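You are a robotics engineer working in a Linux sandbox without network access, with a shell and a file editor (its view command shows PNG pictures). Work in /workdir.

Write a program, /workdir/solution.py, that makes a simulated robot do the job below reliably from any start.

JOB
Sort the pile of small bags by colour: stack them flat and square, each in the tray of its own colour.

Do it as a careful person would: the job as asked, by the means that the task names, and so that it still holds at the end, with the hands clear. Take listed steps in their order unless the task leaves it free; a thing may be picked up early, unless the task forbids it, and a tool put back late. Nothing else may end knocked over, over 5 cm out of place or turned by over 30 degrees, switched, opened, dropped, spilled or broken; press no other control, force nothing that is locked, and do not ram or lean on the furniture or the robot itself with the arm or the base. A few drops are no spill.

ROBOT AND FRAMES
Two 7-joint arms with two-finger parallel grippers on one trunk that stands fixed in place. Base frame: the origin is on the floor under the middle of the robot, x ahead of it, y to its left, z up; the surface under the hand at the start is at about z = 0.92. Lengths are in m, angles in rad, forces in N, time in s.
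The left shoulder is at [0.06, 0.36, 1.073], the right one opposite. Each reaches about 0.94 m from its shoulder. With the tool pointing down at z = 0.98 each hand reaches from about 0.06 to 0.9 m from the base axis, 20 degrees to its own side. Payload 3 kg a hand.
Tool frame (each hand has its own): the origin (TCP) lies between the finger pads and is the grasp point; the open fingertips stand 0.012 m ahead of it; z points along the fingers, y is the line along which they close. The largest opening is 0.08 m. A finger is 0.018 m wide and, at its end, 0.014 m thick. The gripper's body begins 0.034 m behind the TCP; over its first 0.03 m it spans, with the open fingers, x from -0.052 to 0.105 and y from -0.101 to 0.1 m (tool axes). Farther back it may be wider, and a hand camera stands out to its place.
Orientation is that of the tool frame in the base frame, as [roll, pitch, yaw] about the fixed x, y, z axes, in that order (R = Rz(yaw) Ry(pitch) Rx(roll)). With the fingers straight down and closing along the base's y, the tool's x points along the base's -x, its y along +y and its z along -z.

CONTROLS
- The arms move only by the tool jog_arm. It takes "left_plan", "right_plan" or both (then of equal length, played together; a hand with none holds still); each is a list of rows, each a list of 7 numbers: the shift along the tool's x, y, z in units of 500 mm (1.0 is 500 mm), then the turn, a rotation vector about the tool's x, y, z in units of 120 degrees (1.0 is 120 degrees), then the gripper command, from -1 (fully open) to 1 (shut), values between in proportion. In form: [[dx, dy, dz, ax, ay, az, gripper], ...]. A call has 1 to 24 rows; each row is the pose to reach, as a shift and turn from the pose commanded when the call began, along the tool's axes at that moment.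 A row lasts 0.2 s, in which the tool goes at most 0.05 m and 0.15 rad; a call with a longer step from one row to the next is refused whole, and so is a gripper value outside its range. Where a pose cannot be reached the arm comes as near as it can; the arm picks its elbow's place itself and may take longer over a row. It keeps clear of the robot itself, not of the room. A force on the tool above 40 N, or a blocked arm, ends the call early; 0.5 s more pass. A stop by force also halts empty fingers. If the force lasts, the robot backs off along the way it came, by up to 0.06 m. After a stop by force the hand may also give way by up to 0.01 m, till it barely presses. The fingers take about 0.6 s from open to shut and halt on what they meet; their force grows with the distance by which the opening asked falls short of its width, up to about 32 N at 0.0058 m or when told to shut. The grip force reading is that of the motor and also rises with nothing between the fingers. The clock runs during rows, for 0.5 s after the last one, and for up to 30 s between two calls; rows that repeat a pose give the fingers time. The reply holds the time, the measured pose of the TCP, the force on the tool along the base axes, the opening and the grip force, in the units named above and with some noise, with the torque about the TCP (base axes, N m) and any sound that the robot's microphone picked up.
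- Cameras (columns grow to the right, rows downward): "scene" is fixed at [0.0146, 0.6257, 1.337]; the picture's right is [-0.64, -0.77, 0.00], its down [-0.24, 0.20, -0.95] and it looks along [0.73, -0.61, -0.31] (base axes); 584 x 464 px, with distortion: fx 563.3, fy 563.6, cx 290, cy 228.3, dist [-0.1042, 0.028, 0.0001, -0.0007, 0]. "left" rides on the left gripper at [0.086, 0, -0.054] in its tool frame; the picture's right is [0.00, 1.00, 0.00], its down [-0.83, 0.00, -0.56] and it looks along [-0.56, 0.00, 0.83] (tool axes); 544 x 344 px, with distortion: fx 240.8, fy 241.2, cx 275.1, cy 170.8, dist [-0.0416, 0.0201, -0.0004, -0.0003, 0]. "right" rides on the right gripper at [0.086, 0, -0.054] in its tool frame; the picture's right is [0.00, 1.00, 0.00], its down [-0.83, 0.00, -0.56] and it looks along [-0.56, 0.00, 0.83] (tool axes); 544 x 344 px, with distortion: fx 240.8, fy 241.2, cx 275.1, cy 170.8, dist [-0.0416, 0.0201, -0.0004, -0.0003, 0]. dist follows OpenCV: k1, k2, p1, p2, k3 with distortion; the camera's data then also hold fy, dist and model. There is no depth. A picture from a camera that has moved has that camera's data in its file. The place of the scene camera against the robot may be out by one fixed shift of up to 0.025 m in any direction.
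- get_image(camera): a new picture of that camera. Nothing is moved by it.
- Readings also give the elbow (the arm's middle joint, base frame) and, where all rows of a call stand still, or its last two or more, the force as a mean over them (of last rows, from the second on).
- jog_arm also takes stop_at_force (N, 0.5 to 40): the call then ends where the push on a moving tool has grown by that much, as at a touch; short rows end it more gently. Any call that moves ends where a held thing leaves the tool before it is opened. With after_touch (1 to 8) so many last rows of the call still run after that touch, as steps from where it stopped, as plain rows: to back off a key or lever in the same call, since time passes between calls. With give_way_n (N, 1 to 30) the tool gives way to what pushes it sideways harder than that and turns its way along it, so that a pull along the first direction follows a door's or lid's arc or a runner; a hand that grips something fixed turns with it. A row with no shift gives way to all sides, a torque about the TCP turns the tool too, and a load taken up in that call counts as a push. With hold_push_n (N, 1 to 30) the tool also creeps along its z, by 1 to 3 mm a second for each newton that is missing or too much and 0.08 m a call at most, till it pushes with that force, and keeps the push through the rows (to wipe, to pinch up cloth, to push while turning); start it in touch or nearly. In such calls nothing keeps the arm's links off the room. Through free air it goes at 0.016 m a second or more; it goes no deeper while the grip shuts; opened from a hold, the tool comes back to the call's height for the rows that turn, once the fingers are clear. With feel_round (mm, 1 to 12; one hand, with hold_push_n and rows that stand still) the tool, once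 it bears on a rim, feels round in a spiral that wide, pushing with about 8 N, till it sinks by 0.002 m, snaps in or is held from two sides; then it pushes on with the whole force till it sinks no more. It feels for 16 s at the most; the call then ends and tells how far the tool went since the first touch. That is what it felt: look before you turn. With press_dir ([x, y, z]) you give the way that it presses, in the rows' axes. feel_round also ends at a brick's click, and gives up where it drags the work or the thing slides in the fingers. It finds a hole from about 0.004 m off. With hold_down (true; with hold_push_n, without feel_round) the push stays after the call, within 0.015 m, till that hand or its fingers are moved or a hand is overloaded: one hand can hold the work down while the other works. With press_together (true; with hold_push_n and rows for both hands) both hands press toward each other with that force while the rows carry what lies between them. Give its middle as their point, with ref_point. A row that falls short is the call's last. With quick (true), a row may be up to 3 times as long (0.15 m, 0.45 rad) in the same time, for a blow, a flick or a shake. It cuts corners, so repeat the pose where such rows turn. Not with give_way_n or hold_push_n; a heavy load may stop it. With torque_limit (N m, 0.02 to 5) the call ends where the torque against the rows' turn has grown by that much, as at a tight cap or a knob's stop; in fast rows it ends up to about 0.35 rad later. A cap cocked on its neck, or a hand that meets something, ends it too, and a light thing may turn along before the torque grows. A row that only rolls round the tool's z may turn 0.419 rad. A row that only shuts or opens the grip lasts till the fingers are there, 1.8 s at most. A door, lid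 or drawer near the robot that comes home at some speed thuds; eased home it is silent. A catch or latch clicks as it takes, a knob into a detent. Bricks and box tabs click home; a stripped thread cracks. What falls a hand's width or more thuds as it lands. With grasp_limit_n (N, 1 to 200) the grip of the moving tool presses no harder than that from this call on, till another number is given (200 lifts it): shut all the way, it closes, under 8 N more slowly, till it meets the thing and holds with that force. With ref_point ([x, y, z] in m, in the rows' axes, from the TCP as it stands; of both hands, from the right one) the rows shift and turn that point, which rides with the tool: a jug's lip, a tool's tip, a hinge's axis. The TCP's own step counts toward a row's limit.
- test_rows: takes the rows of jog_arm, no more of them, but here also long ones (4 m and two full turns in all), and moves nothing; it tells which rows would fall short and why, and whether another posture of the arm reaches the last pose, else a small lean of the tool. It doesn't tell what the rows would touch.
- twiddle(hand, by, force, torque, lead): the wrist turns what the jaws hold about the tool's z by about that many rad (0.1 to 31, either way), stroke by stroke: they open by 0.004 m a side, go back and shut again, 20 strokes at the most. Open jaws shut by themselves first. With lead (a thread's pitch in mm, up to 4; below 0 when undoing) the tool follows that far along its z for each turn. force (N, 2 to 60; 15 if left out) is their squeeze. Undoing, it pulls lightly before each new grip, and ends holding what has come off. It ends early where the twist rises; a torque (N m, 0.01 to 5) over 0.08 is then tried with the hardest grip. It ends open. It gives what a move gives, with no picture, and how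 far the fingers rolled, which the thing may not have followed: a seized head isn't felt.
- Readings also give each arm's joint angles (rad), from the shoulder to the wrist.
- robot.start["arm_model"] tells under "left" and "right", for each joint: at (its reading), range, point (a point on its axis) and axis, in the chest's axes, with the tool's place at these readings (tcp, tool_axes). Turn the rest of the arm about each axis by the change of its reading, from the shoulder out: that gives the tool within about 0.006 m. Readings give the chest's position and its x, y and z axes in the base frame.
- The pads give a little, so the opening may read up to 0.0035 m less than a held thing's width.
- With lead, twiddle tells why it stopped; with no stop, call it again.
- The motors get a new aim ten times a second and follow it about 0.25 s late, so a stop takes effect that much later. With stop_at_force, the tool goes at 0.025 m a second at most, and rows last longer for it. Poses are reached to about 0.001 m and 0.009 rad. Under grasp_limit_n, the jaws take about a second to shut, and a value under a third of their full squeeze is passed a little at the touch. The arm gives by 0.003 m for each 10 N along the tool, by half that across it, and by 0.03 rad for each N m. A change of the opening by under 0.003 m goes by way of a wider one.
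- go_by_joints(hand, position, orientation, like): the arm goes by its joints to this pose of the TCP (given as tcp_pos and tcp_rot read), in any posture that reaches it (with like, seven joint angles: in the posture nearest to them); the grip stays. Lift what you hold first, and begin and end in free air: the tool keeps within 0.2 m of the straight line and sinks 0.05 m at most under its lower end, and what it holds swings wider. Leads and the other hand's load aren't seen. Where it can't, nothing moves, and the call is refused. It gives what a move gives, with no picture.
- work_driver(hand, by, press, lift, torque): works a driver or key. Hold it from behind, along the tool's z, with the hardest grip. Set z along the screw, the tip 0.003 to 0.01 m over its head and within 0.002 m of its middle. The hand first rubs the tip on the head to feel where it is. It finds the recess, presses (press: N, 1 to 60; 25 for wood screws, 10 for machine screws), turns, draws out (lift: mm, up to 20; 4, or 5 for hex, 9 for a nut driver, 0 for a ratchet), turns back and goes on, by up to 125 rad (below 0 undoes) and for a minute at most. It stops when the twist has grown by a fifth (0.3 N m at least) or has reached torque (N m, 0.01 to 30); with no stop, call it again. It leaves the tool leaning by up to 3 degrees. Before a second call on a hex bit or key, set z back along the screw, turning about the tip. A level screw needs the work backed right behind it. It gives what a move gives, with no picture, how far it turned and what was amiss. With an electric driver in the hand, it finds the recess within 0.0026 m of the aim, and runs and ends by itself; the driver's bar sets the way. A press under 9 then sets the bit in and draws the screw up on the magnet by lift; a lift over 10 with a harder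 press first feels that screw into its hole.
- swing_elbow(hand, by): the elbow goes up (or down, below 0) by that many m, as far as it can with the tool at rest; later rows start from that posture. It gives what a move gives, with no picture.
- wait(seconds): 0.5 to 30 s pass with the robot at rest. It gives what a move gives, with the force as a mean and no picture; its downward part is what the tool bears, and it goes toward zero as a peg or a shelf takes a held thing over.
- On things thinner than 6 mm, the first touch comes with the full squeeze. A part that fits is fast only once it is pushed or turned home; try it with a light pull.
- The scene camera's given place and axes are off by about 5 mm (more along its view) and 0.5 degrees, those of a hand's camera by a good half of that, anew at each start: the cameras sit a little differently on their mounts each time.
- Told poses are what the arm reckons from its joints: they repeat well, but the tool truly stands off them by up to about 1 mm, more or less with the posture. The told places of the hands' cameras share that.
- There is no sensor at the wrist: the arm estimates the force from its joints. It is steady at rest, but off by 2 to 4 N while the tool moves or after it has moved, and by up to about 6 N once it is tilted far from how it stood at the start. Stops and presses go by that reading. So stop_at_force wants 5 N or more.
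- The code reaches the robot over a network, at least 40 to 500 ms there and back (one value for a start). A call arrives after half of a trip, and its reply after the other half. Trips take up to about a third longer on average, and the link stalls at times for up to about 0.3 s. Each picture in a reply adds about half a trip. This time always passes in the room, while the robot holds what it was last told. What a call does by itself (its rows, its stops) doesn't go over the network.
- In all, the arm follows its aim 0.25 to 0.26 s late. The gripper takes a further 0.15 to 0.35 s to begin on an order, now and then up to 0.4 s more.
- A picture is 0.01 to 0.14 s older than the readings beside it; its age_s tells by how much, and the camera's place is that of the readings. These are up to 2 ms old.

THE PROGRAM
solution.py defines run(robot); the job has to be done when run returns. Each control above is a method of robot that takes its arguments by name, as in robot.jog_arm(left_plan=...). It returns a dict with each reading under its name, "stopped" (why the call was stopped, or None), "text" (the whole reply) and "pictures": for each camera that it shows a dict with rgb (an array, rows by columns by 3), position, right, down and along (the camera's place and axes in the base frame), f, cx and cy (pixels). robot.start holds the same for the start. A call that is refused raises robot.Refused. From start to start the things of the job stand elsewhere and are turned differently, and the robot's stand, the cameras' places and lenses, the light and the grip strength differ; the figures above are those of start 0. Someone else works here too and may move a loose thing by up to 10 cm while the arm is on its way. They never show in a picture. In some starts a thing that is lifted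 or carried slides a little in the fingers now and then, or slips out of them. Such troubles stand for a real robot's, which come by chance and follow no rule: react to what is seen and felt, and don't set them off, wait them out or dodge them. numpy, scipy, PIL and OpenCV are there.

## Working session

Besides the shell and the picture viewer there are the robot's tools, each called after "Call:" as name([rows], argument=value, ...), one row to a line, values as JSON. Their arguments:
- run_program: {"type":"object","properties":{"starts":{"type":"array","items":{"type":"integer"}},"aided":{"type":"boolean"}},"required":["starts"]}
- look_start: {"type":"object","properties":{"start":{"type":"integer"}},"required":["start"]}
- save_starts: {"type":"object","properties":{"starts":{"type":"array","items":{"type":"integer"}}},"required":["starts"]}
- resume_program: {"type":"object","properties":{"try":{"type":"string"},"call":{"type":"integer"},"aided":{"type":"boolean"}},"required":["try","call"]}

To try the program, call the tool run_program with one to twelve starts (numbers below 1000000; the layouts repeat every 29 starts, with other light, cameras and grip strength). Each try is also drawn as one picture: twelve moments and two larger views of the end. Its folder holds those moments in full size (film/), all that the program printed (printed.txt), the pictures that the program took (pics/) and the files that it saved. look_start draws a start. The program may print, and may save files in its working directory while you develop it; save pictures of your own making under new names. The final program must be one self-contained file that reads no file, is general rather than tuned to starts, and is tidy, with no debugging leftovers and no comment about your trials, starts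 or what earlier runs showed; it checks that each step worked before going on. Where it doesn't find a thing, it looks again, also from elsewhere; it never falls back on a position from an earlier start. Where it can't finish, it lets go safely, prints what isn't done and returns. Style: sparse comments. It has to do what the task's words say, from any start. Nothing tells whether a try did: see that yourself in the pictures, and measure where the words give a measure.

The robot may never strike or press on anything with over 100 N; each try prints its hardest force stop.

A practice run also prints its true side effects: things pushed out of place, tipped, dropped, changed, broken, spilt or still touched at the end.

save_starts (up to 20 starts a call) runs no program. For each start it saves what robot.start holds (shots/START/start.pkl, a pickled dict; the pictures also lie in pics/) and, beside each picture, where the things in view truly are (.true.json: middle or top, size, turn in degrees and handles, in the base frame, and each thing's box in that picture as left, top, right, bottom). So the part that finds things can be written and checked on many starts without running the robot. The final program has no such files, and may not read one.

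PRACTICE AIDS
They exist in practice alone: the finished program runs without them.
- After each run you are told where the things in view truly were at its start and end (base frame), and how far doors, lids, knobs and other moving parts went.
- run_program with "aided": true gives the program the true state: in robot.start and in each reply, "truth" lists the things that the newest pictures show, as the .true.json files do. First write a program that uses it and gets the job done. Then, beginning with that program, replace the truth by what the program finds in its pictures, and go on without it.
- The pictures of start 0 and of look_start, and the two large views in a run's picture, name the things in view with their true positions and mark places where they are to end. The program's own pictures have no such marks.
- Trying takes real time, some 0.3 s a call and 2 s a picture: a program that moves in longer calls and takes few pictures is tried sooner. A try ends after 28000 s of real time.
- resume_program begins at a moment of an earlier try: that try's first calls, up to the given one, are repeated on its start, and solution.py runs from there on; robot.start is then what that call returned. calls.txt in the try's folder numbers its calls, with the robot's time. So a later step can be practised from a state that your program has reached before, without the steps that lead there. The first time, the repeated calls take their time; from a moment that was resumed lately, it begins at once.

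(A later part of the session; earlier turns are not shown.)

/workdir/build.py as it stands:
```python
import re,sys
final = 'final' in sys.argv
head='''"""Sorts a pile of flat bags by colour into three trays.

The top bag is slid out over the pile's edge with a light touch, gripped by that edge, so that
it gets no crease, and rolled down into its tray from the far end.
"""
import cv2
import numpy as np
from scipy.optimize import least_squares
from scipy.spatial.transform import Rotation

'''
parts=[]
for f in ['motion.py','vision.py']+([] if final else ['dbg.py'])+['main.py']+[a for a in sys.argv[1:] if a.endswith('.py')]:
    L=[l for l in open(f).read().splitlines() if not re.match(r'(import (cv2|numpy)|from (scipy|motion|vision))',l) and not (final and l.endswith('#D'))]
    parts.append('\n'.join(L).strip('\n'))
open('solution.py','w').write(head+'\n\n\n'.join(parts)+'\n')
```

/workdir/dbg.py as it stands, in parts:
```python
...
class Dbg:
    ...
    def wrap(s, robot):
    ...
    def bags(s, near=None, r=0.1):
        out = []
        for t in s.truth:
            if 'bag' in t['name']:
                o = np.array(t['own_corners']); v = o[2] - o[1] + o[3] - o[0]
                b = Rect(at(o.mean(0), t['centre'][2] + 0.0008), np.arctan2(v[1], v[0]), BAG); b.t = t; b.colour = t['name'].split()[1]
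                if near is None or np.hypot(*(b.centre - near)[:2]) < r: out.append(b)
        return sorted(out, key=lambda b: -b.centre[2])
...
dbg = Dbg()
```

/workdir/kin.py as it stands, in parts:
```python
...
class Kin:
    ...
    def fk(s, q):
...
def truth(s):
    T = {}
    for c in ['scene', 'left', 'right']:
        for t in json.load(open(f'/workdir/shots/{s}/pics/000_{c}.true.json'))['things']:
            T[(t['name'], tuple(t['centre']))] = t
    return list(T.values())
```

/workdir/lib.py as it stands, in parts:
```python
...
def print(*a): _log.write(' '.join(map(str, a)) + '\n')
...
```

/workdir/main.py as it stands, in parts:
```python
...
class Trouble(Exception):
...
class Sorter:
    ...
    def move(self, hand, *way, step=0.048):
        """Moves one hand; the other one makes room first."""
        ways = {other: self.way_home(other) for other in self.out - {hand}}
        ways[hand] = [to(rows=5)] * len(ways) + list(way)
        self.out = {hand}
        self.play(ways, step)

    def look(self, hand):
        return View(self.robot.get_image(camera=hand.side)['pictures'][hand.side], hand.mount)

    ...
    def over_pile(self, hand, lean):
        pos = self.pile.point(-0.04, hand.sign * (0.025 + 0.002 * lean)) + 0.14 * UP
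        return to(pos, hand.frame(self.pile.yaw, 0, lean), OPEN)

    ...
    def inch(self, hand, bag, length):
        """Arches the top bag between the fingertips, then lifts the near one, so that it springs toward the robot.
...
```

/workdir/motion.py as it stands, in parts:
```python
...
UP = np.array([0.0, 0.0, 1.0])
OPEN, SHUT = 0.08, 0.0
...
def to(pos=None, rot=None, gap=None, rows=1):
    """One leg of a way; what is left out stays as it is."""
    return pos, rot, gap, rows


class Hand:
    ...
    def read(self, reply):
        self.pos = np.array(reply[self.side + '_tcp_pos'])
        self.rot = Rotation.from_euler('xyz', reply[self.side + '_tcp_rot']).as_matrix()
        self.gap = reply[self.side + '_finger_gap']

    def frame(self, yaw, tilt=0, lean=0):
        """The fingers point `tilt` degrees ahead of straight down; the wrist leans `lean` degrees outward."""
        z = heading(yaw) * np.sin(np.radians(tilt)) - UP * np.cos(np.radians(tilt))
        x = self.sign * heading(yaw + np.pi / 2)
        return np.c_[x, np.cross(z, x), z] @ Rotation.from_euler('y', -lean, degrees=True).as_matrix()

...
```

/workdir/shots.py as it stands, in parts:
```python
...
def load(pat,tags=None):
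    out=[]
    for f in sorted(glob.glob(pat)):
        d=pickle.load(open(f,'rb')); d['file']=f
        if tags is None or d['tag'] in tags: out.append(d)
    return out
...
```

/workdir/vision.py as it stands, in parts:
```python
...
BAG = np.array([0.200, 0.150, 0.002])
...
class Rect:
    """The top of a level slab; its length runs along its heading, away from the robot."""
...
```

```bash
cd /workdir && ls runs/015_start0 runs/015_start0/film | head -40; tail -8 runs/015_start0/calls.txt | cut -c1-600; echo; tail -12 runs/015_start0/log.txt | cut -c1-300; echo; cat runs/015_start0/printed.txt | tail -20; echo; tail -6 runs/015_start25/calls.txt | cut -c1-500; tail -8 runs/015_start25/log.txt | cut -c1-300
```

```text
runs/015_start0:
calls.txt
film
film.png
log.txt
pics
printed.txt
solution.py
truth.jsonl

runs/015_start0/film:
00_0s.png
01_7s.png
02_7s.png
03_12s.png
04_18s.png
05_23s.png
06_23s.png
07_29s.png
08_36s.png
09_46s.png
10_46s.png
11_47s.png
18 28.9 s jog_arm
19 29.2 s get_image
20 32.8 s jog_arm
21 33.0 s get_image
22 36.4 s jog_arm
23 36.6 s get_image
24 45.5 s jog_arm
25 47.0 s jog_arm

   4 survey blue s0.42 err [11.0 -2.1 0.0] 0.8 
   4 survey red s0.77 err [2.5 -4.3 -2.0] 0.6 
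   10 calibrate left [ 2.4 -0.5  0.1 -1.4 -5.5 -3.1] red s0.93 err [1.5 0.2 -2.4] 0.5 
   12 inspect green s0.72 err [0.1 0.3 -0.2] 0.3 free dz -2.1
   14 inspect blue s0.85 err [2.0 1.2 -0.2] 0.1 free dz -1.2
   20 calibrate right [ 2.1 -2.4 -0.6 -2.3  0.   1.7] red s0.92 err [0.3 0.0 -1.9] 0.1 
   22 inspect red s0.63 err [-1.2 -0.6 -0.1] -0.1 free dz -2.2
   24 top red s1.00 err [-0.2 0.3 -1.9] 0.0 free dz -0.0
== red right t 36.4
!! OFF 25 right [  33.7   55.3 -118. ] [0.646, 1.18, 0.487, 0.443, -0.201, 1.627, -0.977]
TROUBLE an arm was stopped on its way
!! OFF 26 right [ 163.7  666.9 -249.5] [0.635, 1.143, 0.471, 0.492, -0.18, 1.616, -0.974]

Not done: an arm was stopped on its way
Traceback (most recent call last):
  File "solution.py", line 612, in run
    sorter.withdraw()
    ~~~~~~~~~~~~~~~^^
  File "solution.py", line 601, in withdraw
    self.play({hand: [to(gap=OPEN), to(hand.aim[0] + 0.03 * UP)] + self.way_home(hand)})
    ~~~~~~~~~^^^^^^^^^^^^^^^^^^^^^^^^^^^^^^^^^^^^^^^^^^^^^^^^^^^^^^^^^^^^^^^^^^^^^^^^^^^
  File "solution.py", line 377, in play
    raise Trouble('an arm was stopped on its way')
<run_path>.Trouble: an arm was stopped on its way

164 302.6 s jog_arm
165 302.7 s get_image
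166 307.2 s jog_arm
167 307.3 s get_image
168 310.3 s jog_arm
169 315.0 s jog_arm
   164 inspect green s0.91 err [-0.6 0.3 -0.9] -0.3 free dz -0.6
   164 stack s0.86 [-0.1 0.1 -5.3] -0.3 TRUE g [-0.5 -0.5 -6.2] -0.3 top 0.931 | g [-0.5 -0.5 -8.2] 0.3 top 0.929 | g [-1.7 1.5 -10.2] -0.3 top 0.925
   166 top red s1.00 err [-0.7 1.0 -1.8] -0.1 free dz -0.5
   168 top red s0.99 err [-0.8 0.8 -1.9] -0.0 free dz -1.0
== red right t 307.2
!! OFF 169 right [  24.1   60.5 -122.9] [-0.41, 1.206, 1.552, 1.752, -1.159, 1.557, -0.937]
TROUBLE an arm was stopped on its way
end 315.0
```

```bash
cd /workdir && cat kin.py; cat reach4.py; tail -4 runs/015_start0/truth.jsonl | cut -c1-400; tail -4 runs/015_start25/truth.jsonl | cut -c1-400; python3 -c "
import pickle
d=pickle.load(open('shots/0/start.pkl','rb'))
print(d.keys()); print(d['arm_model']['right'])"
```

```text
import numpy as np, pickle, json
from scipy.spatial.transform import Rotation as Rot
from scipy.optimize import least_squares
class Kin:
    def __init__(s, start, side):
        m = start['arm_model'][side]
        s.q0 = np.array(m['at']); s.rng = np.array(m['range'])
        c = np.array(start['chest position'])
        s.pt = np.array(m['point']) + c; s.ax = np.array(m['axis']); s.ax /= np.linalg.norm(s.ax, axis=1)[:, None]
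        s.p0 = np.array(m['tcp']) + c; s.R0 = np.array(m['tool_axes']).T
    def fk(s, q):
        R = np.eye(3); t = np.zeros(3); P = []; A = []
        for i in range(7):
            P.append(R @ s.pt[i] + t); A.append(R @ s.ax[i])
            a = s.ax[i]; d = q[i] - s.q0[i]
            K = np.array([[0, -a[2], a[1]], [a[2], 0, -a[0]], [-a[1], a[0], 0]])
            Q = np.eye(3) + np.sin(d) * K + (1 - np.cos(d)) * K @ K
            t = t + R @ (s.pt[i] - Q @ s.pt[i]); R = R @ Q
        return R @ s.p0 + t, R @ s.R0, np.array(P), np.array(A)
    def ik(s, p, R, q, it=60, margin=0.03):
        q = np.array(q, float); lo, hi = s.rng[:, 0] + margin, s.rng[:, 1] - margin
        lo[3] = 0.55
        for _ in range(it):
            pp, RR, P, A = s.fk(q)
            e = np.r_[p - pp, 0.3 * Rot.from_matrix(R @ RR.T).as_rotvec()]
            if np.abs(e).max() < 2e-4: break
            J = np.r_[np.cross(A, pp - P).T, 0.3 * A.T]
            free = np.ones(7)
            for _ in range(2):
                Jf = J * free
                dq = Jf.T @ np.linalg.solve(Jf @ Jf.T + 1e-4 * np.eye(6), e)
                free = free * ~(((q <= lo) & (dq < 0)) | ((q >= hi) & (dq > 0)))
            q = np.clip(q + dq * min(1, 0.3 / np.abs(dq).max()), lo, hi)
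        return q, np.linalg.norm(e)
def truth(s):
    T = {}
    for c in ['scene', 'left', 'right']:
        for t in json.load(open(f'/workdir/shots/{s}/pics/000_{c}.true.json'))['things']:
            T[(t['name'], tuple(t['centre']))] = t
    return list(T.values())
from kin import *
from motion import *
from vision import *
def bagpose(b):
    o = np.array(b['own_corners']); v = o[2] - o[1] + o[3] - o[0]
    return o.mean(0), np.arctan2(v[1], v[0])
def px(pos,R,P):
    o=pos+R@[0.086,0,-0.054]; A=np.array([[0,1,0],[-0.83,0,-0.56],[-0.56,0,0.83]])@R.T
    q=(P-o)@A.T; return q[:,:2]/q[:,2:]*241+[272,172]
for s in range(29):
    st = pickle.load(open(f'shots/{s}/start.pkl', 'rb')); T=truth(s)
    b=max([t for t in T if 'bag' in t['name']],key=lambda t:t['centre'][2])
    c,yaw=bagpose(b);B=Rect(c,yaw,BAG)
    out=f'{s:2d} ({c[0]:.2f},{c[1]:5.2f}) {np.degrees(yaw):4.0f}'
    for side in ('left','right'):
        h=Hand(side,st)
        for lean in (0,5,10,15,20,25):
            R=h.frame(yaw,0,lean); look=B.point(-0.04,h.sign*(0.025+0.002*lean))+0.14*UP
            sl=min(h.slack(look,R),h.slack(B.point(0.012)+0.03*UP,R))
            if sl>0.02: break
        P=px(look,R,B.point(np.array([-.13,-.13,.11,.11]),np.array([-.085,.085,.085,-.085])))
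        out+=f' |{side[0]} lean {lean:2d} {sl:.3f} u{P[:,0].min():4.0f}..{P[:,0].max():3.0f} v{P[:,1].min():3.0f}..{P[:,1].max():3.0f} sc {h.slack(B.point(-0.11)+0.02*UP,h.frame(yaw,30)):.2f}'
        for col in (('green','blue') if side=='left' else ('red','blue')):
            tc=np.array([t for t in T if t['name']==col+' tray'][0]['centre'])
            out+=f' {col[0]} {h.slack(at(tc+[0.045,0,0],1.14),h.frame(0,52)):.3f}/{h.slack(at(tc-[0.08,0,0],1.09),h.frame(0,20,-8)):.3f}'
    print(out)
{"n": 23, "side": "right", "off": [0.24, -0.57, 0.34], "aim": [0.551, 0.163, 1.11], "q": [0.353, 0.539, 0.583, 1.328, -0.145, 1.253, -0.958], "F": [1.1, 2.2, -0.3]}
{"n": 24, "cam": "right", "t": 36.4, "truth": [{"name": "small blue bag", "centre": [0.587, 0.222, 0.951], "corners": [[0.698, 0.184, 0.95], [0.645, 0.325, 0.95], [0.458, 0.253, 0.95], [0.512, 0.113, 0.95]], "top_z": 0.951, "own_corners": [[0.458, 0.253, 0.95], [0.512, 0.113, 0.95], [0.698, 0.184, 0.95], [0.645, 0.325, 0.95]], "lies_open": 1.0}, {"name": "small blue bag", "centre": [0.583, 0.231, 
{"n": 25, "side": "right", "off": [33.74, 55.33, -117.96], "aim": [0.551, 0.163, 1.11], "q": [0.646, 1.18, 0.487, 0.443, -0.201, 1.627, -0.977], "F": [1.3, -0.3, -0.5]}
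{"n": 26, "side": "right", "off": [163.7, 666.9, -249.5], "aim": [0.42, -0.45, 1.25], "q": [0.635, 1.143, 0.471, 0.492, -0.18, 1.616, -0.974], "F": [0.0, -0.2, 1.0]}
{"n": 167, "side": "right", "off": [0.32, -1.48, -0.87], "aim": [0.516, -0.033, 1.092], "q": [-0.667, 1.121, 1.827, 1.899, -1.063, 1.646, -0.798], "F": [0.2, 0.3, -1.0]}
{"n": 168, "cam": "right", "t": 307.2, "truth": [{"name": "small blue bag", "centre": [0.552, 0.018, 0.951], "corners": [[0.669, 0.011, 0.95], [0.581, 0.132, 0.95], [0.419, 0.015, 0.951], [0.507, -0.107, 0.951]], "top_z": 0.951, "own_corners": [[0.419, 0.015, 0.951], [0.507, -0.107, 0.951], [0.669, 0.011, 0.95], [0.581, 0.132, 0.95]], "lies_open": 1.0}, {"name": "small blue bag", "centre": [0.835,
{"n": 169, "side": "right", "off": [24.12, 60.52, -122.87], "aim": [0.516, -0.033, 1.092], "q": [-0.41, 1.206, 1.552, 1.752, -1.159, 1.557, -0.937], "F": [0.3, 0.6, 1.2]}
{"n": 170, "side": "right", "off": [0.9, -1.1, 2.2], "aim": [0.42, -0.45, 1.25], "q": [-1.428, 1.428, 2.457, 1.969, -0.941, 2.375, -1.398], "F": [0.2, 0.1, -0.6]}
dict_keys(['stopped', 'text', 'time', 'left_tcp_pos', 'left_tcp_rot', 'left_contact_force', 'left_torque', 'left_finger_gap', 'left_finger_force', 'left_joint angles', 'left_elbow', 'right_tcp_pos', 'right_tcp_rot', 'right_contact_force', 'right_torque', 'right_finger_gap', 'right_finger_force', 'right_joint angles', 'right_elbow', 'chest position', 'chest axes', 'pictures', 'arm_model'])
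{'at': [0.31154, 0.25342, 0.08255, 1.5221, -0.02112, 1.36712, 0.39602], 'range': [[-2.86234, 2.86234], [-1.72788, 1.72788], [-2.86234, 2.86234], [0.10472, 3.03687], [-2.86234, 2.86234], [-0.57596, 3.12414], [-3.64774, 2.07694]], 'point': [[0.06, -0.36, 0.0], [0.06, -0.36, 0.0], [0.1354, -0.3357, 0.3059], [0.2091, -0.3049, 0.2853], [0.5722, -0.1551, 0.2884], [0.5722, -0.1551, 0.2884], [0.6533, -0.1212, 0.1813]], 'axis': [[0.0, 0.0, 1.0], [-0.3065, 0.9519, 0.0], [0.2386, 0.0768, 0.9681], [-0.3814, 0.9242, 0.0207], [0.9037, 0.3774, -0.2024], [-0.3854, 0.9227, 0.0], [-0.0002, -0.0001, -1.0]], 'slides': [False, False, False, False, False, False, False], 'tcp': [0.6533, -0.1212, 0.0813], 'tool_axes': [[-1.0, 0.0003, 0.0002], [0.0003, 1.0, -0.0001], [-0.0002, -0.0001, -1.0]]}
```

```bash
cd /workdir && cat > e10.py <<'EOF'
def run(robot):
    robot = dbg.wrap(robot)
    s = Sorter(robot)
    hand = s.hands[1]
    hand.aim = (hand.pos, hand.rot, OPEN)
    B = dbg.bags(np.array([0.58, 0.22, 0.97]))
    if not B:
        s.look(hand); B = dbg.bags(np.array([0.58, 0.22, 0.97]))
    s.pile = Rect(B[0].centre - 0.0019 * UP, B[0].yaw, BAG)
    jog = robot.jog_arm
    class R:
        def __getattr__(p, n): return getattr(robot, n)
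        def jog_arm(p, **kw):
            t = robot.test_rows(**kw); print('TEST', t['text'][:900] if isinstance(t, dict) else t)
            r = jog(**kw); print('STOP', r['stopped'], '\n', r['text'][:1800]); return r
    s.robot = R(); s.out = {hand}
    try: s.inch(hand, s.pile, 0.026)
    except Trouble as t: print(t)
EOF
python3 build.py e10.py
```

```text
(no output)
```

Call:
resume_program(try="015_start0", call=23, aided=true)

```text
start 0: the program ran to its end; ended at 42 s after 2 calls; force stops 0; side effects: small red is still touched; picture: runs/016_start0/film.png
truly, at the start (base frame, m): small blue bag middle [0.587, 0.222, 0.951], its own corners [[0.458, 0.253, 0.95], [0.512, 0.113, 0.95], [0.698, 0.184, 0.95], [0.645, 0.325, 0.95]], 100% lying open; small blue bag middle [0.583, 0.231, 0.957], its own corners [[0.454, 0.264, 0.957], [0.506, 0.123, 0.956], [0.693, 0.192, 0.956], [0.642, 0.333, 0.956]], 100% lying open; small blue bag middle [0.586, 0.219, 0.959], its own corners [[0.46, 0.26, 0.959], [0.502, 0.116, 0.958], [0.694, 0.172, 0.958], [0.652, 0.316, 0.958]], 100% lying open; small blue bag middle [0.588, 0.221, 0.967], its own corners [[0.461, 0.26, 0.967], [0.506, 0.117, 0.966], [0.697, 0.176, 0.966], [0.652, 0.319, 0.966]], 100% lying open; small red bag middle [0.58, 0.233, 0.953], its own corners [[0.449, 0.257, 0.952], [0.511, 0.12, 0.952], [0.693, 0.202, 0.952], [0.632, 0.339, 0.952]], 100% lying open; small red bag middle [0.585, 0.231, 0.961], its own corners [[0.457, 0.264, 0.961], [0.508, 0.123, 0.96], [0.696, 0.192, 0.96], [0.644, 0.333, 0.96]], 100% lying open; small red bag middle [0.583, 0.233, 0.965], its own corners [[0.455, 0.267, 0.964], [0.506, 0.125, 0.965], [0.694, 0.193, 0.964], [0.643,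 0.334, 0.964]], 100% lying open; small red bag middle [0.586, 0.219, 0.971], its own corners [[0.46, 0.262, 0.971], [0.501, 0.117, 0.971], [0.694, 0.172, 0.97], [0.653, 0.316, 0.97]], 100% lying open; small green bag middle [0.584, 0.222, 0.955], its own corners [[0.453, 0.245, 0.954], [0.515, 0.108, 0.954], [0.697, 0.191, 0.954], [0.635, 0.328, 0.954]], 100% lying open; small green bag middle [0.588, 0.22, 0.963], its own corners [[0.457, 0.242, 0.963], [0.52, 0.106, 0.962], [0.702, 0.19, 0.962], [0.639, 0.326, 0.962]], 100% lying open; small green bag middle [0.587, 0.231, 0.969], its own corners [[0.461, 0.272, 0.969], [0.503, 0.128, 0.969], [0.695, 0.184, 0.968], [0.653, 0.328, 0.968]], 100% lying open; blue tray middle [0.827, 0.076, 0.928], turned -90.0 degrees; red tray middle [0.827, -0.111, 0.928], turned -90.0 degrees; green tray middle [0.827, 0.263, 0.928], turned -90.0 degrees; flask cup middle [0.7, -0.28, 1.152], turned -70.0 degrees; vacuum flask middle [0.7, -0.28, 1.046], turned -70.0 degrees
truly, at the end (base frame, m): small blue bag middle [0.587, 0.222, 0.951], its own corners [[0.458, 0.253, 0.95], [0.512, 0.113, 0.95], [0.698, 0.185, 0.95], [0.645, 0.325, 0.95]], 100% lying open; small blue bag middle [0.583, 0.231, 0.957], its own corners [[0.454, 0.264, 0.956], [0.506, 0.123, 0.956], [0.693, 0.192, 0.956], [0.642, 0.333, 0.957]], 100% lying open; small blue bag middle [0.586, 0.219, 0.959], its own corners [[0.46, 0.26, 0.959], [0.502, 0.116, 0.958], [0.694, 0.172, 0.959], [0.652, 0.316, 0.959]], 100% lying open; small blue bag middle [0.588, 0.221, 0.967], its own corners [[0.461, 0.26, 0.967], [0.506, 0.117, 0.966], [0.697, 0.176, 0.967], [0.652, 0.319, 0.967]], 100% lying open; small red bag middle [0.58, 0.233, 0.953], its own corners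 [[0.449, 0.257, 0.952], [0.511, 0.12, 0.952], [0.693, 0.202, 0.952], [0.632, 0.339, 0.952]], 100% lying open; small red bag middle [0.585, 0.231, 0.961], its own corners [[0.457, 0.264, 0.961], [0.508, 0.123, 0.96], [0.696, 0.192, 0.961], [0.644, 0.333, 0.961]], 100% lying open; small red bag middle [0.583, 0.233, 0.965], its own corners [[0.455, 0.267, 0.964], [0.506, 0.125, 0.965], [0.694, 0.193, 0.965], [0.643, 0.334, 0.965]], 100% lying open; small red bag middle [0.578, 0.218, 0.971], its own corners [[0.454, 0.266, 0.971], [0.489, 0.12, 0.97], [0.684, 0.167, 0.971], [0.648, 0.313, 0.971]], 100% lying open; small green bag middle [0.584, 0.222, 0.955], its own corners [[0.453, 0.245, 0.954], [0.515, 0.108, 0.954], [0.697, 0.191, 0.954], [0.635, 0.328, 0.955]], 100% lying open; small green bag middle [0.588, 0.22, 0.963], its own corners [[0.457, 0.242, 0.963], [0.52, 0.106, 0.962], [0.702, 0.19, 0.963], [0.639, 0.326, 0.963]], 100% lying open; small green bag middle [0.587, 0.231, 0.969], its own corners [[0.461, 0.273, 0.969], [0.503, 0.128, 0.969], [0.695, 0.184, 0.969], [0.653, 0.328, 0.969]], 100% lying open; blue tray middle [0.827, 0.076, 0.928], turned -90.0 degrees; red tray middle [0.827, -0.111, 0.928], turned -90.0 degrees; green tray middle [0.827, 0.263, 0.928], turned -90.0 degrees; flat brown box middle [0.577, 0.223, 0.935], turned -70.0 degrees; orange battery middle [0.614, 0.455, 0.952], turned -90.0 degrees
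truly, parts that move: stationery drawer slides from 0 (shut) to 250 (open) mm: 0 at the start, 0 to 0 on the way, 0 at the end
TEST right hand would fall short: row 11 (row 11: the arm is stretched; short by 0.014 m and 0.017 rad; another posture of the arm reaches the last pose)
STOP None 
 time: 41.7
left_tcp_pos: [0.4202, 0.4501, 1.2503]
left_tcp_rot: [2.791, -0.131, 1.635]
left_contact_force: [0.3, 1.0, -0.9]
left_torque: [-0.15, 0.07, -0.2]
left_finger_gap: 0.0801
left_finger_force: 0.0
left_joint angles: [0.122, -0.84, -0.225, 2.429, -0.312, 1.196, -1.524]
left_elbow: [-0.1181, 0.4001, 1.344]
right_tcp_pos: [0.5838, 0.2182, 0.992]
right_tcp_rot: [2.946, 0.169, -1.332]
right_contact_force: [1.4, -0.3, 0.6]
right_torque: [-0.15, 0.21, -0.18]
right_finger_gap: 0.0535
right_finger_force: 0.0
right_joint angles: [0.651, 1.178, 0.461, 0.443, -0.175, 1.628, -0.976]
right_elbow: [0.292, -0.137, 1.1261]
right hand out of reach, approached as far as the arm can: row 11 (row 11: the arm is stretched; short by 0.014 m and 0.017 rad)
right joints allow a turn about the tool's z of: [3.142, -2.618]
chest position: [-0.0001, 0.0001, 1.073]
chest axes: [[1.0, 0.0, 0.0], [0.0, 1.0, 0.0], [0.0, 0.0, 1.0]]
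an arm was stopped on its way
```

```bash
cd /workdir && cat > q1.py <<'EOF'
import json,sys,pickle
from kin import *
run=sys.argv[1]; s=int(run.split('start')[1])%29
st=pickle.load(open(f'shots/{s}/start.pkl','rb'))
K={side:Kin(st,side) for side in('left','right')}
for r in map(json.loads,open(f'runs/{run}/truth.jsonl')):
    if 'q' in r and r['side']==sys.argv[2]:
        p,R,P,A=K[r['side']].fk(r['q'])
        print(r['n'],r['aim'],np.round(r['q'],2),'elbow',P[3].round(2),'wrist',P[4].round(2), r['off'])
EOF
python3 q1.py 015_start25 right
```

```text
2 [0.42, -0.25, 1.27] [ 0.15 -0.55  0.1   2.1   0.05  1.59  0.24] elbow [-0.04 -0.37  1.39] wrist [ 0.33 -0.27  1.48] [-0.7, 0.9, 0.1]
5 [0.48, -0.18, 1.27] [ 0.18 -0.31  0.19  1.89  0.05  1.56  0.36] elbow [ 0.04 -0.35  1.4 ] wrist [ 0.4  -0.21  1.48] [0.1, 0.2, -0.1]
8 [0.42, -0.45, 1.25] [ 0.03 -0.59 -0.19  2.17 -0.11  1.56 -0.13] elbow [-0.05 -0.38  1.38] wrist [ 0.33 -0.44  1.46] [-0.5, 0.7, -0.2]
18 [0.483, 0.01, 1.13] [ 0.29  0.    0.43  1.91 -0.    1.23  0.72] elbow [ 0.12 -0.31  1.39] wrist [ 0.42 -0.05  1.34] [0.25, 0.36, -0.2]
20 [0.516, -0.032, 1.11] [ 0.24  0.01  0.38  1.95 -0.    1.18 -1.49] elbow [ 0.13 -0.31  1.39] wrist [ 0.44 -0.08  1.32] [-0.1, -0.13, -0.3]
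22 [0.428, -0.08, 1.07] [ 0.37 -0.47  0.34  2.78  0.23  0.21 -1.6 ] elbow [-0.02 -0.36  1.39] wrist [ 0.26 -0.17  1.19] [0.14, 0.49, -1.1]
24 [0.744, -0.172, 1.096] [-0.04  0.37  0.41  1.62 -0.49  0.95 -0.95] elbow [ 0.24 -0.33  1.34] wrist [ 0.6  -0.19  1.27] [-0.41, -0.45, -0.12]
26 [0.746, -0.17, 1.096] [-0.03  0.38  0.41  1.61 -0.49  0.95 -0.96] elbow [ 0.25 -0.33  1.34] wrist [ 0.61 -0.19  1.27] [0.34, 0.23, 0.1]
28 [0.516, -0.033, 1.11] [-0.01  0.01  0.64  1.96 -0.01  1.17 -1.48] elbow [ 0.13 -0.31  1.39] wrist [ 0.44 -0.09  1.32] [0.52, -0.78, -0.17]
30 [0.516, -0.033, 1.11] [-0.    0.03  0.63  1.94 -0.01  1.18 -1.48] elbow [ 0.13 -0.31  1.39] wrist [ 0.45 -0.08  1.32] [1.02, 1.22, -1.77]
32 [0.516, -0.033, 1.11] [-0.04  0.02  0.67  1.95 -0.01  1.17 -1.48] elbow [ 0.13 -0.31  1.39] wrist [ 0.44 -0.09  1.32] [0.42, -0.08, -0.77]
34 [0.516, -0.033, 1.11] [-0.03  0.02  0.66  1.95 -0.01  1.18 -1.47] elbow [ 0.13 -0.31  1.39] wrist [ 0.45 -0.08  1.32] [0.72, 0.42, -0.67]
36 [0.448, -0.036, 1.007] [-0.28 -0.19  1.04  2.77  0.09 -0.29 -1.4 ] elbow [ 0.06 -0.29  1.39] wrist [ 0.28 -0.15  1.09] [0.49, 0.69, -1.05]
37 [0.706, -0.162, 1.176] [-0.86  0.14  1.18  2.   -1.01  0.39 -0.48] elbow [ 0.17 -0.37  1.38] wrist [ 0.52 -0.24  1.28] [0.55, 0.41, 0.06]
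39 [0.755, -0.163, 0.996] [-0.54  0.67  0.96  1.78 -1.15  0.68 -0.55] elbow [ 0.29 -0.42  1.29] wrist [ 0.61 -0.24  1.15] [-0.04, 1.02, -0.2]
41 [0.755, -0.163, 0.996] [-0.54  0.67  0.96  1.78 -1.15  0.68 -0.55] elbow [ 0.29 -0.42  1.29] wrist [ 0.61 -0.24  1.15] [0.36, 0.02, -0.7]
43 [0.746, -0.17, 1.096] [-0.51  0.59  1.07  1.57 -0.89  1.13 -0.77] elbow [ 0.28 -0.4   1.31] wrist [ 0.62 -0.2   1.28] [0.37, -0.01, 0.06]
45 [0.516, -0.033, 1.108] [-0.81  0.49  1.63  1.93 -0.52  1.28 -1.12] elbow [ 0.22 -0.41  1.35] wrist [ 0.47 -0.11  1.31] [0.62, -0.08, -0.37]
47 [0.42, -0.45, 1.25] [-1.77  1.24  2.4   2.08 -0.81  2.04 -1.46] elbow [ 0.06 -0.65  1.23] wrist [ 0.35 -0.5   1.46] [0.1, 0.1, -0.7]
81 [0.516, -0.033, 1.104] [-0.77  0.69  1.68  1.91 -0.7   1.38 -1.  ] elbow [ 0.26 -0.44  1.32] wrist [ 0.48 -0.11  1.31] [-0.28, -0.28, -0.57]
83 [0.516, -0.033, 1.104] [-0.77  0.67  1.68  1.91 -0.68  1.37 -1.02] elbow [ 0.25 -0.43  1.33] wrist [ 0.48 -0.11  1.31] [0.42, 1.12, -0.37]
85 [0.454, -0.032, 1.0] [-1.13  0.6   1.69  2.52 -1.96  0.38 -0.08] elbow [ 0.21 -0.48  1.34] wrist [ 0.39 -0.19  1.14] [0.66, 0.5, -0.54]
86 [0.705, -0.162, 1.175] [-1.09  0.44  1.55  1.98 -1.38  0.65 -0.32] elbow [ 0.2  -0.44  1.36] wrist [ 0.53 -0.24  1.29] [-0.25, 0.16, -0.54]
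88 [0.754, -0.163, 0.998] [-0.67  0.82  1.18  1.77 -1.35  0.83 -0.48] elbow [ 0.31 -0.46  1.26] wrist [ 0.61 -0.24  1.16] [-0.04, -0.05, -0.6]
90 [0.754, -0.163, 0.998] [-0.67  0.83  1.18  1.77 -1.34  0.83 -0.49] elbow [ 0.31 -0.46  1.26] wrist [ 0.61 -0.24  1.16] [0.06, 0.35, -0.3]
92 [0.745, -0.171, 1.095] [-0.61  0.74  1.28  1.57 -1.07  1.24 -0.7 ] elbow [ 0.29 -0.43  1.29] wrist [ 0.62 -0.21  1.28] [0.27, -0.18, -0.54]
94 [0.516, -0.033, 1.102] [-0.76  0.74  1.7   1.92 -0.74  1.4  -0.97] elbow [ 0.26 -0.44  1.31] wrist [ 0.48 -0.11  1.31] [-0.38, -0.28, -0.57]
96 [0.42, -0.45, 1.25] [-1.66  1.33  2.42  2.06 -0.86  2.13 -1.39] elbow [ 0.09 -0.66  1.21] wrist [ 0.35 -0.51  1.46] [-0.4, 0.5, -0.7]
111 [0.516, -0.033, 1.1] [-0.72  0.9   1.75  1.9  -0.88  1.5  -0.89] elbow [ 0.29 -0.45  1.28] wrist [ 0.49 -0.11  1.31] [-0.08, -0.38, -0.97]
113 [0.516, -0.033, 1.1] [-0.73  0.87  1.74  1.9  -0.86  1.48 -0.9 ] elbow [ 0.29 -0.45  1.29] wrist [ 0.48 -0.11  1.31] [0.02, 0.22, -0.37]
115 [0.449, -0.025, 0.996] [-1.05  0.89  1.71  2.57 -1.98  0.74 -0.11] elbow [ 0.25 -0.53  1.28] wrist [ 0.37 -0.18  1.14] [-0.34, 0.42, -0.36]
116 [0.706, -0.162, 1.175] [-1.05  0.81  1.71  1.97 -1.65  0.96 -0.31] elbow [ 0.24 -0.51  1.3 ] wrist [ 0.53 -0.24  1.29] [-0.24, -0.48, -0.44]
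118 [0.755, -0.162, 1.0] [-0.75  1.04  1.38  1.76 -1.55  1.03 -0.47] elbow [ 0.32 -0.49  1.22] wrist [ 0.62 -0.24  1.16] [-0.44, 0.85, -0.6]
120 [0.755, -0.162, 1.0] [-0.75  1.04  1.38  1.76 -1.56  1.03 -0.47] elbow [ 0.32 -0.49  1.22] wrist [ 0.62 -0.24  1.16] [-0.34, 0.55, -0.6]
122 [0.745, -0.17, 1.095] [-0.66  0.93  1.48  1.56 -1.28  1.39 -0.65] elbow [ 0.31 -0.45  1.26] wrist [ 0.62 -0.21  1.28] [-0.6, 0.1, -0.64]
124 [0.516, -0.033, 1.098] [-0.7   0.98  1.78  1.9  -0.95  1.55 -0.85] elbow [ 0.31 -0.46  1.26] wrist [ 0.49 -0.12  1.3 ] [-0.68, -0.58, -0.97]
126 [0.42, -0.45, 1.25] [-1.53  1.43  2.45  2.04 -0.93  2.24 -1.3 ] elbow [ 0.12 -0.66  1.18] wrist [ 0.36 -0.51  1.46] [0.3, 0.5, -0.8]
167 [0.516, -0.033, 1.092] [-0.67  1.12  1.83  1.9  -1.06  1.65 -0.8 ] elbow [ 0.33 -0.47  1.23] wrist [ 0.49 -0.12  1.3 ] [0.32, -1.48, -0.87]
169 [0.516, -0.033, 1.092] [-0.41  1.21  1.55  1.75 -1.16  1.56 -0.94] elbow [ 0.36 -0.4   1.18] wrist [ 0.53 -0.05  1.18] [24.12, 60.52, -122.87]
170 [0.42, -0.45, 1.25] [-1.43  1.43  2.46  1.97 -0.94  2.38 -1.4 ] elbow [ 0.15 -0.65  1.18] wrist [ 0.38 -0.5   1.47] [0.9, -1.1, 2.2]
```

View /workdir/runs/015_start25/film.png

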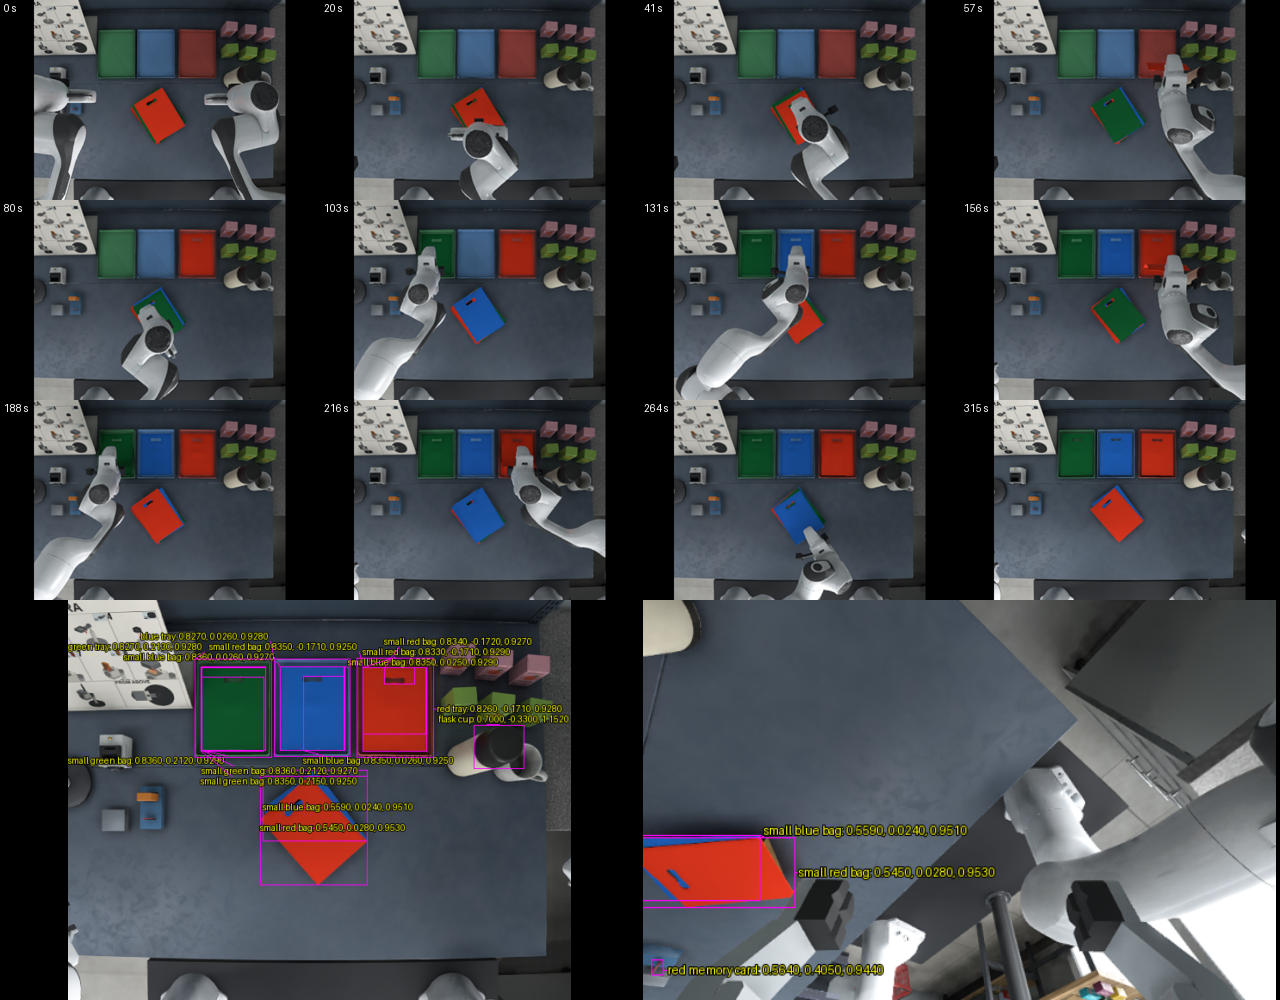

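```bash
cd /workdir && cat > e10.py <<'EOF'
def run(robot):
    robot = dbg.wrap(robot)
    s = Sorter(robot)
    hand = s.hands[1]
    s.move(hand, to(np.array([0.45, -0.25, 1.27]), hand.frame(-np.pi / 2)))
    yaw = np.radians(36)
    s.pile = Rect([0.545, 0.02, 0.952], yaw, BAG)
    def show(tag, r): 
        hand.read(r); hand.aim = (hand.pos, hand.rot, OPEN)
        print(tag, r['time'], r['stopped'], r['right_joint angles'], r['right_elbow'], r['right_tcp_pos'], [l for l in r['text'].splitlines() if ':' not in l[:22] or 'hand' in l])
    def goto(pos, rot, like):
        r = robot.go_by_joints(hand='right', position=[float(v) for v in pos], orientation=[float(v) for v in Rotation.from_matrix(rot).as_euler('xyz')], like=like)
        show('go', r)
    pos, rot = s.over_pile(hand, 0)[:2]
    goto(pos + 0.05 * UP, rot, [-0.667, 1.121, 1.827, 1.899, -1.063, 1.646, -0.798])
    s.move(hand, to(pos))
    class R:
        def __getattr__(p, n): return getattr(robot, n)
        def jog_arm(p, **kw):
            t = robot.test_rows(**kw); print('TEST', t['text'][:900] if isinstance(t, dict) else t)
            raise Trouble('x')
    s.robot = R()
    try: s.inch(hand, s.pile, 0.026)
    except Trouble as t: print(t)
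    s.robot = robot
    show('swing', robot.swing_elbow(hand='right', by=0.2))
    show('swing', robot.swing_elbow(hand='right', by=0.2))
    goto(np.array([0.42, -0.45, 1.25]), rot, [-1.43, 1.43, 2.46, 1.97, -0.94, 2.38, -1.4])
    show('swing', robot.swing_elbow(hand='right', by=0.25))
    goto(np.array([0.42, -0.45, 1.25]), rot, [-1.43, 1.43, 2.46, 1.97, -0.94, 2.38, -1.4])
    goto(np.array([0.42, -0.45, 1.25]), rot, [0, -0.5, 0, 2.1, 0, 1.55, -1.5])
    goto(pos + 0.1 * UP, rot, [0.3, 0, 0.3, 1.9, 0, 1.2, -1.5])
EOF
python3 build.py e10.py
```

```text
(no output)
```

Call:
run_program(starts=[25], aided=true)

```text
start 25: the program ran to its end; ended at 28 s after 11 calls; force stops 0; side effects: none; picture: runs/017_start25/film.png
truly, at the start (base frame, m): small blue bag middle [0.546, 0.017, 0.951], its own corners [[0.414, 0.013, 0.95], [0.502, -0.108, 0.95], [0.664, 0.01, 0.95], [0.575, 0.131, 0.95]], 100% lying open; small blue bag middle [0.54, 0.025, 0.957], its own corners [[0.407, 0.023, 0.957], [0.494, -0.1, 0.956], [0.657, 0.016, 0.956], [0.57, 0.138, 0.956]], 100% lying open; small blue bag middle [0.546, 0.014, 0.959], its own corners [[0.414, 0.02, 0.959], [0.492, -0.108, 0.958], [0.663, -0.003, 0.958], [0.584, 0.125, 0.958]], 100% lying open; small blue bag middle [0.548, 0.016, 0.967], its own corners [[0.415, 0.021, 0.967], [0.496, -0.106, 0.966], [0.664, 0.002, 0.966], [0.584, 0.128, 0.966]], 100% lying open; small red bag middle [0.536, 0.026, 0.953], its own corners [[0.404, 0.014, 0.952], [0.5, -0.101, 0.952], [0.654, 0.026, 0.952], [0.559, 0.141, 0.952]], 100% lying open; small red bag middle [0.542, 0.025, 0.961], its own corners [[0.409, 0.023, 0.961], [0.496, -0.099, 0.96], [0.659, 0.016, 0.96], [0.573, 0.139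, 0.96]], 100% lying open; small red bag middle [0.54, 0.027, 0.965], its own corners [[0.407, 0.025, 0.964], [0.493, -0.097, 0.965], [0.657, 0.017, 0.964], [0.571, 0.14, 0.964]], 100% lying open; small red bag middle [0.546, 0.014, 0.971], its own corners [[0.414, 0.022, 0.971], [0.491, -0.106, 0.971], [0.662, -0.003, 0.97], [0.585, 0.125, 0.97]], 100% lying open; small green bag middle [0.543, 0.016, 0.955], its own corners [[0.411, 0.004, 0.954], [0.507, -0.112, 0.954], [0.661, 0.016, 0.954], [0.565, 0.132, 0.954]], 100% lying open; small green bag middle [0.548, 0.016, 0.963], its own corners [[0.416, 0.003, 0.963], [0.512, -0.112, 0.962], [0.665, 0.016, 0.962], [0.569, 0.131, 0.962]], 100% lying open; small green bag middle [0.544, 0.026, 0.969], its own corners [[0.411, 0.033, 0.969], [0.489, -0.095, 0.969], [0.66, 0.009, 0.968], [0.582, 0.137, 0.968]], 100% lying open; blue tray middle [0.827, 0.026, 0.928], turned -90.0 degrees; red tray middle [0.826, -0.171, 0.928], turned -91.0 degrees; green tray middle [0.827, 0.213, 0.928], turned -90.0 degrees; flask cup middle [0.7, -0.33, 1.152], turned -70.0 degrees; vacuum flask middle [0.7, -0.33, 1.046], turned -70.0 degrees
truly, at the end (base frame, m): small blue bag middle [0.54, 0.025, 0.957], its own corners [[0.407, 0.023, 0.957], [0.494, -0.1, 0.956], [0.657, 0.016, 0.956], [0.57, 0.138, 0.956]], 100% lying open; small blue bag middle [0.546, 0.014, 0.959], its own corners [[0.414, 0.02, 0.959], [0.492, -0.108, 0.958], [0.663, -0.003, 0.958], [0.584, 0.125, 0.958]], 100% lying open; small blue bag middle [0.548, 0.016, 0.967], its own corners [[0.415, 0.021, 0.967], [0.496, -0.106, 0.966], [0.664, 0.002, 0.966], [0.584, 0.128, 0.966]], 100% lying open; small red bag middle [0.536, 0.026, 0.953], its own corners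 [[0.404, 0.014, 0.952], [0.5, -0.101, 0.952], [0.654, 0.026, 0.952], [0.559, 0.141, 0.952]], 100% lying open; small red bag middle [0.542, 0.025, 0.961], its own corners [[0.409, 0.023, 0.961], [0.496, -0.099, 0.96], [0.659, 0.016, 0.96], [0.573, 0.139, 0.96]], 100% lying open; small red bag middle [0.54, 0.027, 0.965], its own corners [[0.407, 0.025, 0.964], [0.493, -0.097, 0.965], [0.657, 0.017, 0.964], [0.571, 0.14, 0.964]], 100% lying open; small red bag middle [0.546, 0.014, 0.971], its own corners [[0.414, 0.022, 0.971], [0.491, -0.106, 0.971], [0.662, -0.003, 0.97], [0.585, 0.125, 0.97]], 100% lying open; small green bag middle [0.543, 0.016, 0.955], its own corners [[0.411, 0.004, 0.954], [0.507, -0.112, 0.954], [0.661, 0.016, 0.954], [0.565, 0.132, 0.954]], 100% lying open; small green bag middle [0.548, 0.016, 0.963], its own corners [[0.416, 0.003, 0.963], [0.512, -0.112, 0.962], [0.665, 0.016, 0.962], [0.569, 0.131, 0.962]], 100% lying open; small green bag middle [0.544, 0.026, 0.969], its own corners [[0.411, 0.033, 0.969], [0.489, -0.095, 0.969], [0.66, 0.009, 0.968], [0.582, 0.137, 0.968]], 100% lying open; blue tray middle [0.827, 0.026, 0.928], turned -90.0 degrees; red tray middle [0.826, -0.171, 0.928], turned -91.0 degrees; green tray middle [0.827, 0.213, 0.928], turned -90.0 degrees; flat brown box middle [0.536, 0.015, 0.935], turned -55.0 degrees; red memory card middle [0.564, 0.405, 0.944], turned -90.0 degrees; grey lid middle [0.56, 0.495, 0.931], turned -90.0 degrees
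go 7.5 None [-0.611, 1.019, 1.831, 1.752, -0.977, 1.689, -0.949] [0.3169, -0.4431, 1.2559] [0.5277, -0.0232, 1.1417] []
TEST every row is in reach
x
swing 10.4 None [-0.627, 0.243, 1.337, 1.925, -0.255, 1.171, -1.4] [0.184, -0.3509, 1.3751] [0.5265, -0.0242, 1.0922] ['right hand out of reach, approached as far as the arm can: row 1']
swing 11.6 None [-0.419, 0.136, 1.086, 1.93, -0.129, 1.152, -1.485] [0.1642, -0.3261, 1.3809] [0.5267, -0.0244, 1.0922] ['right hand out of reach, approached as far as the arm can: row 1']
go 15.6 None [-2.461, 0.766, 2.541, 2.147, -0.405, 1.655, -2.018] [-0.0431, -0.5032, 1.348] [0.4197, -0.4497, 1.25] []
swing 16.8 None [-2.702, 0.672, 2.676, 2.157, -0.284, 1.599, -2.147] [-0.0501, -0.4532, 1.366] [0.4202, -0.4493, 1.2499] ['right hand out of reach, approached as far as the arm can: row 1']
go 18.0 None [-2.461, 0.764, 2.541, 2.145, -0.403, 1.656, -2.018] [-0.0419, -0.5029, 1.3479] [0.4202, -0.4496, 1.2503] []
go 25.4 None [0.508, -0.693, -0.506, 2.154, -0.314, 1.616, -2.108] [-0.0489, -0.466, 1.3621] [0.4198, -0.4497, 1.2499] []
go 28.3 None [0.41, 0.037, 0.218, 1.71, -0.01, 1.393, -1.567] [0.1379, -0.307, 1.3862] [0.5268, -0.0244, 1.1931] []
```

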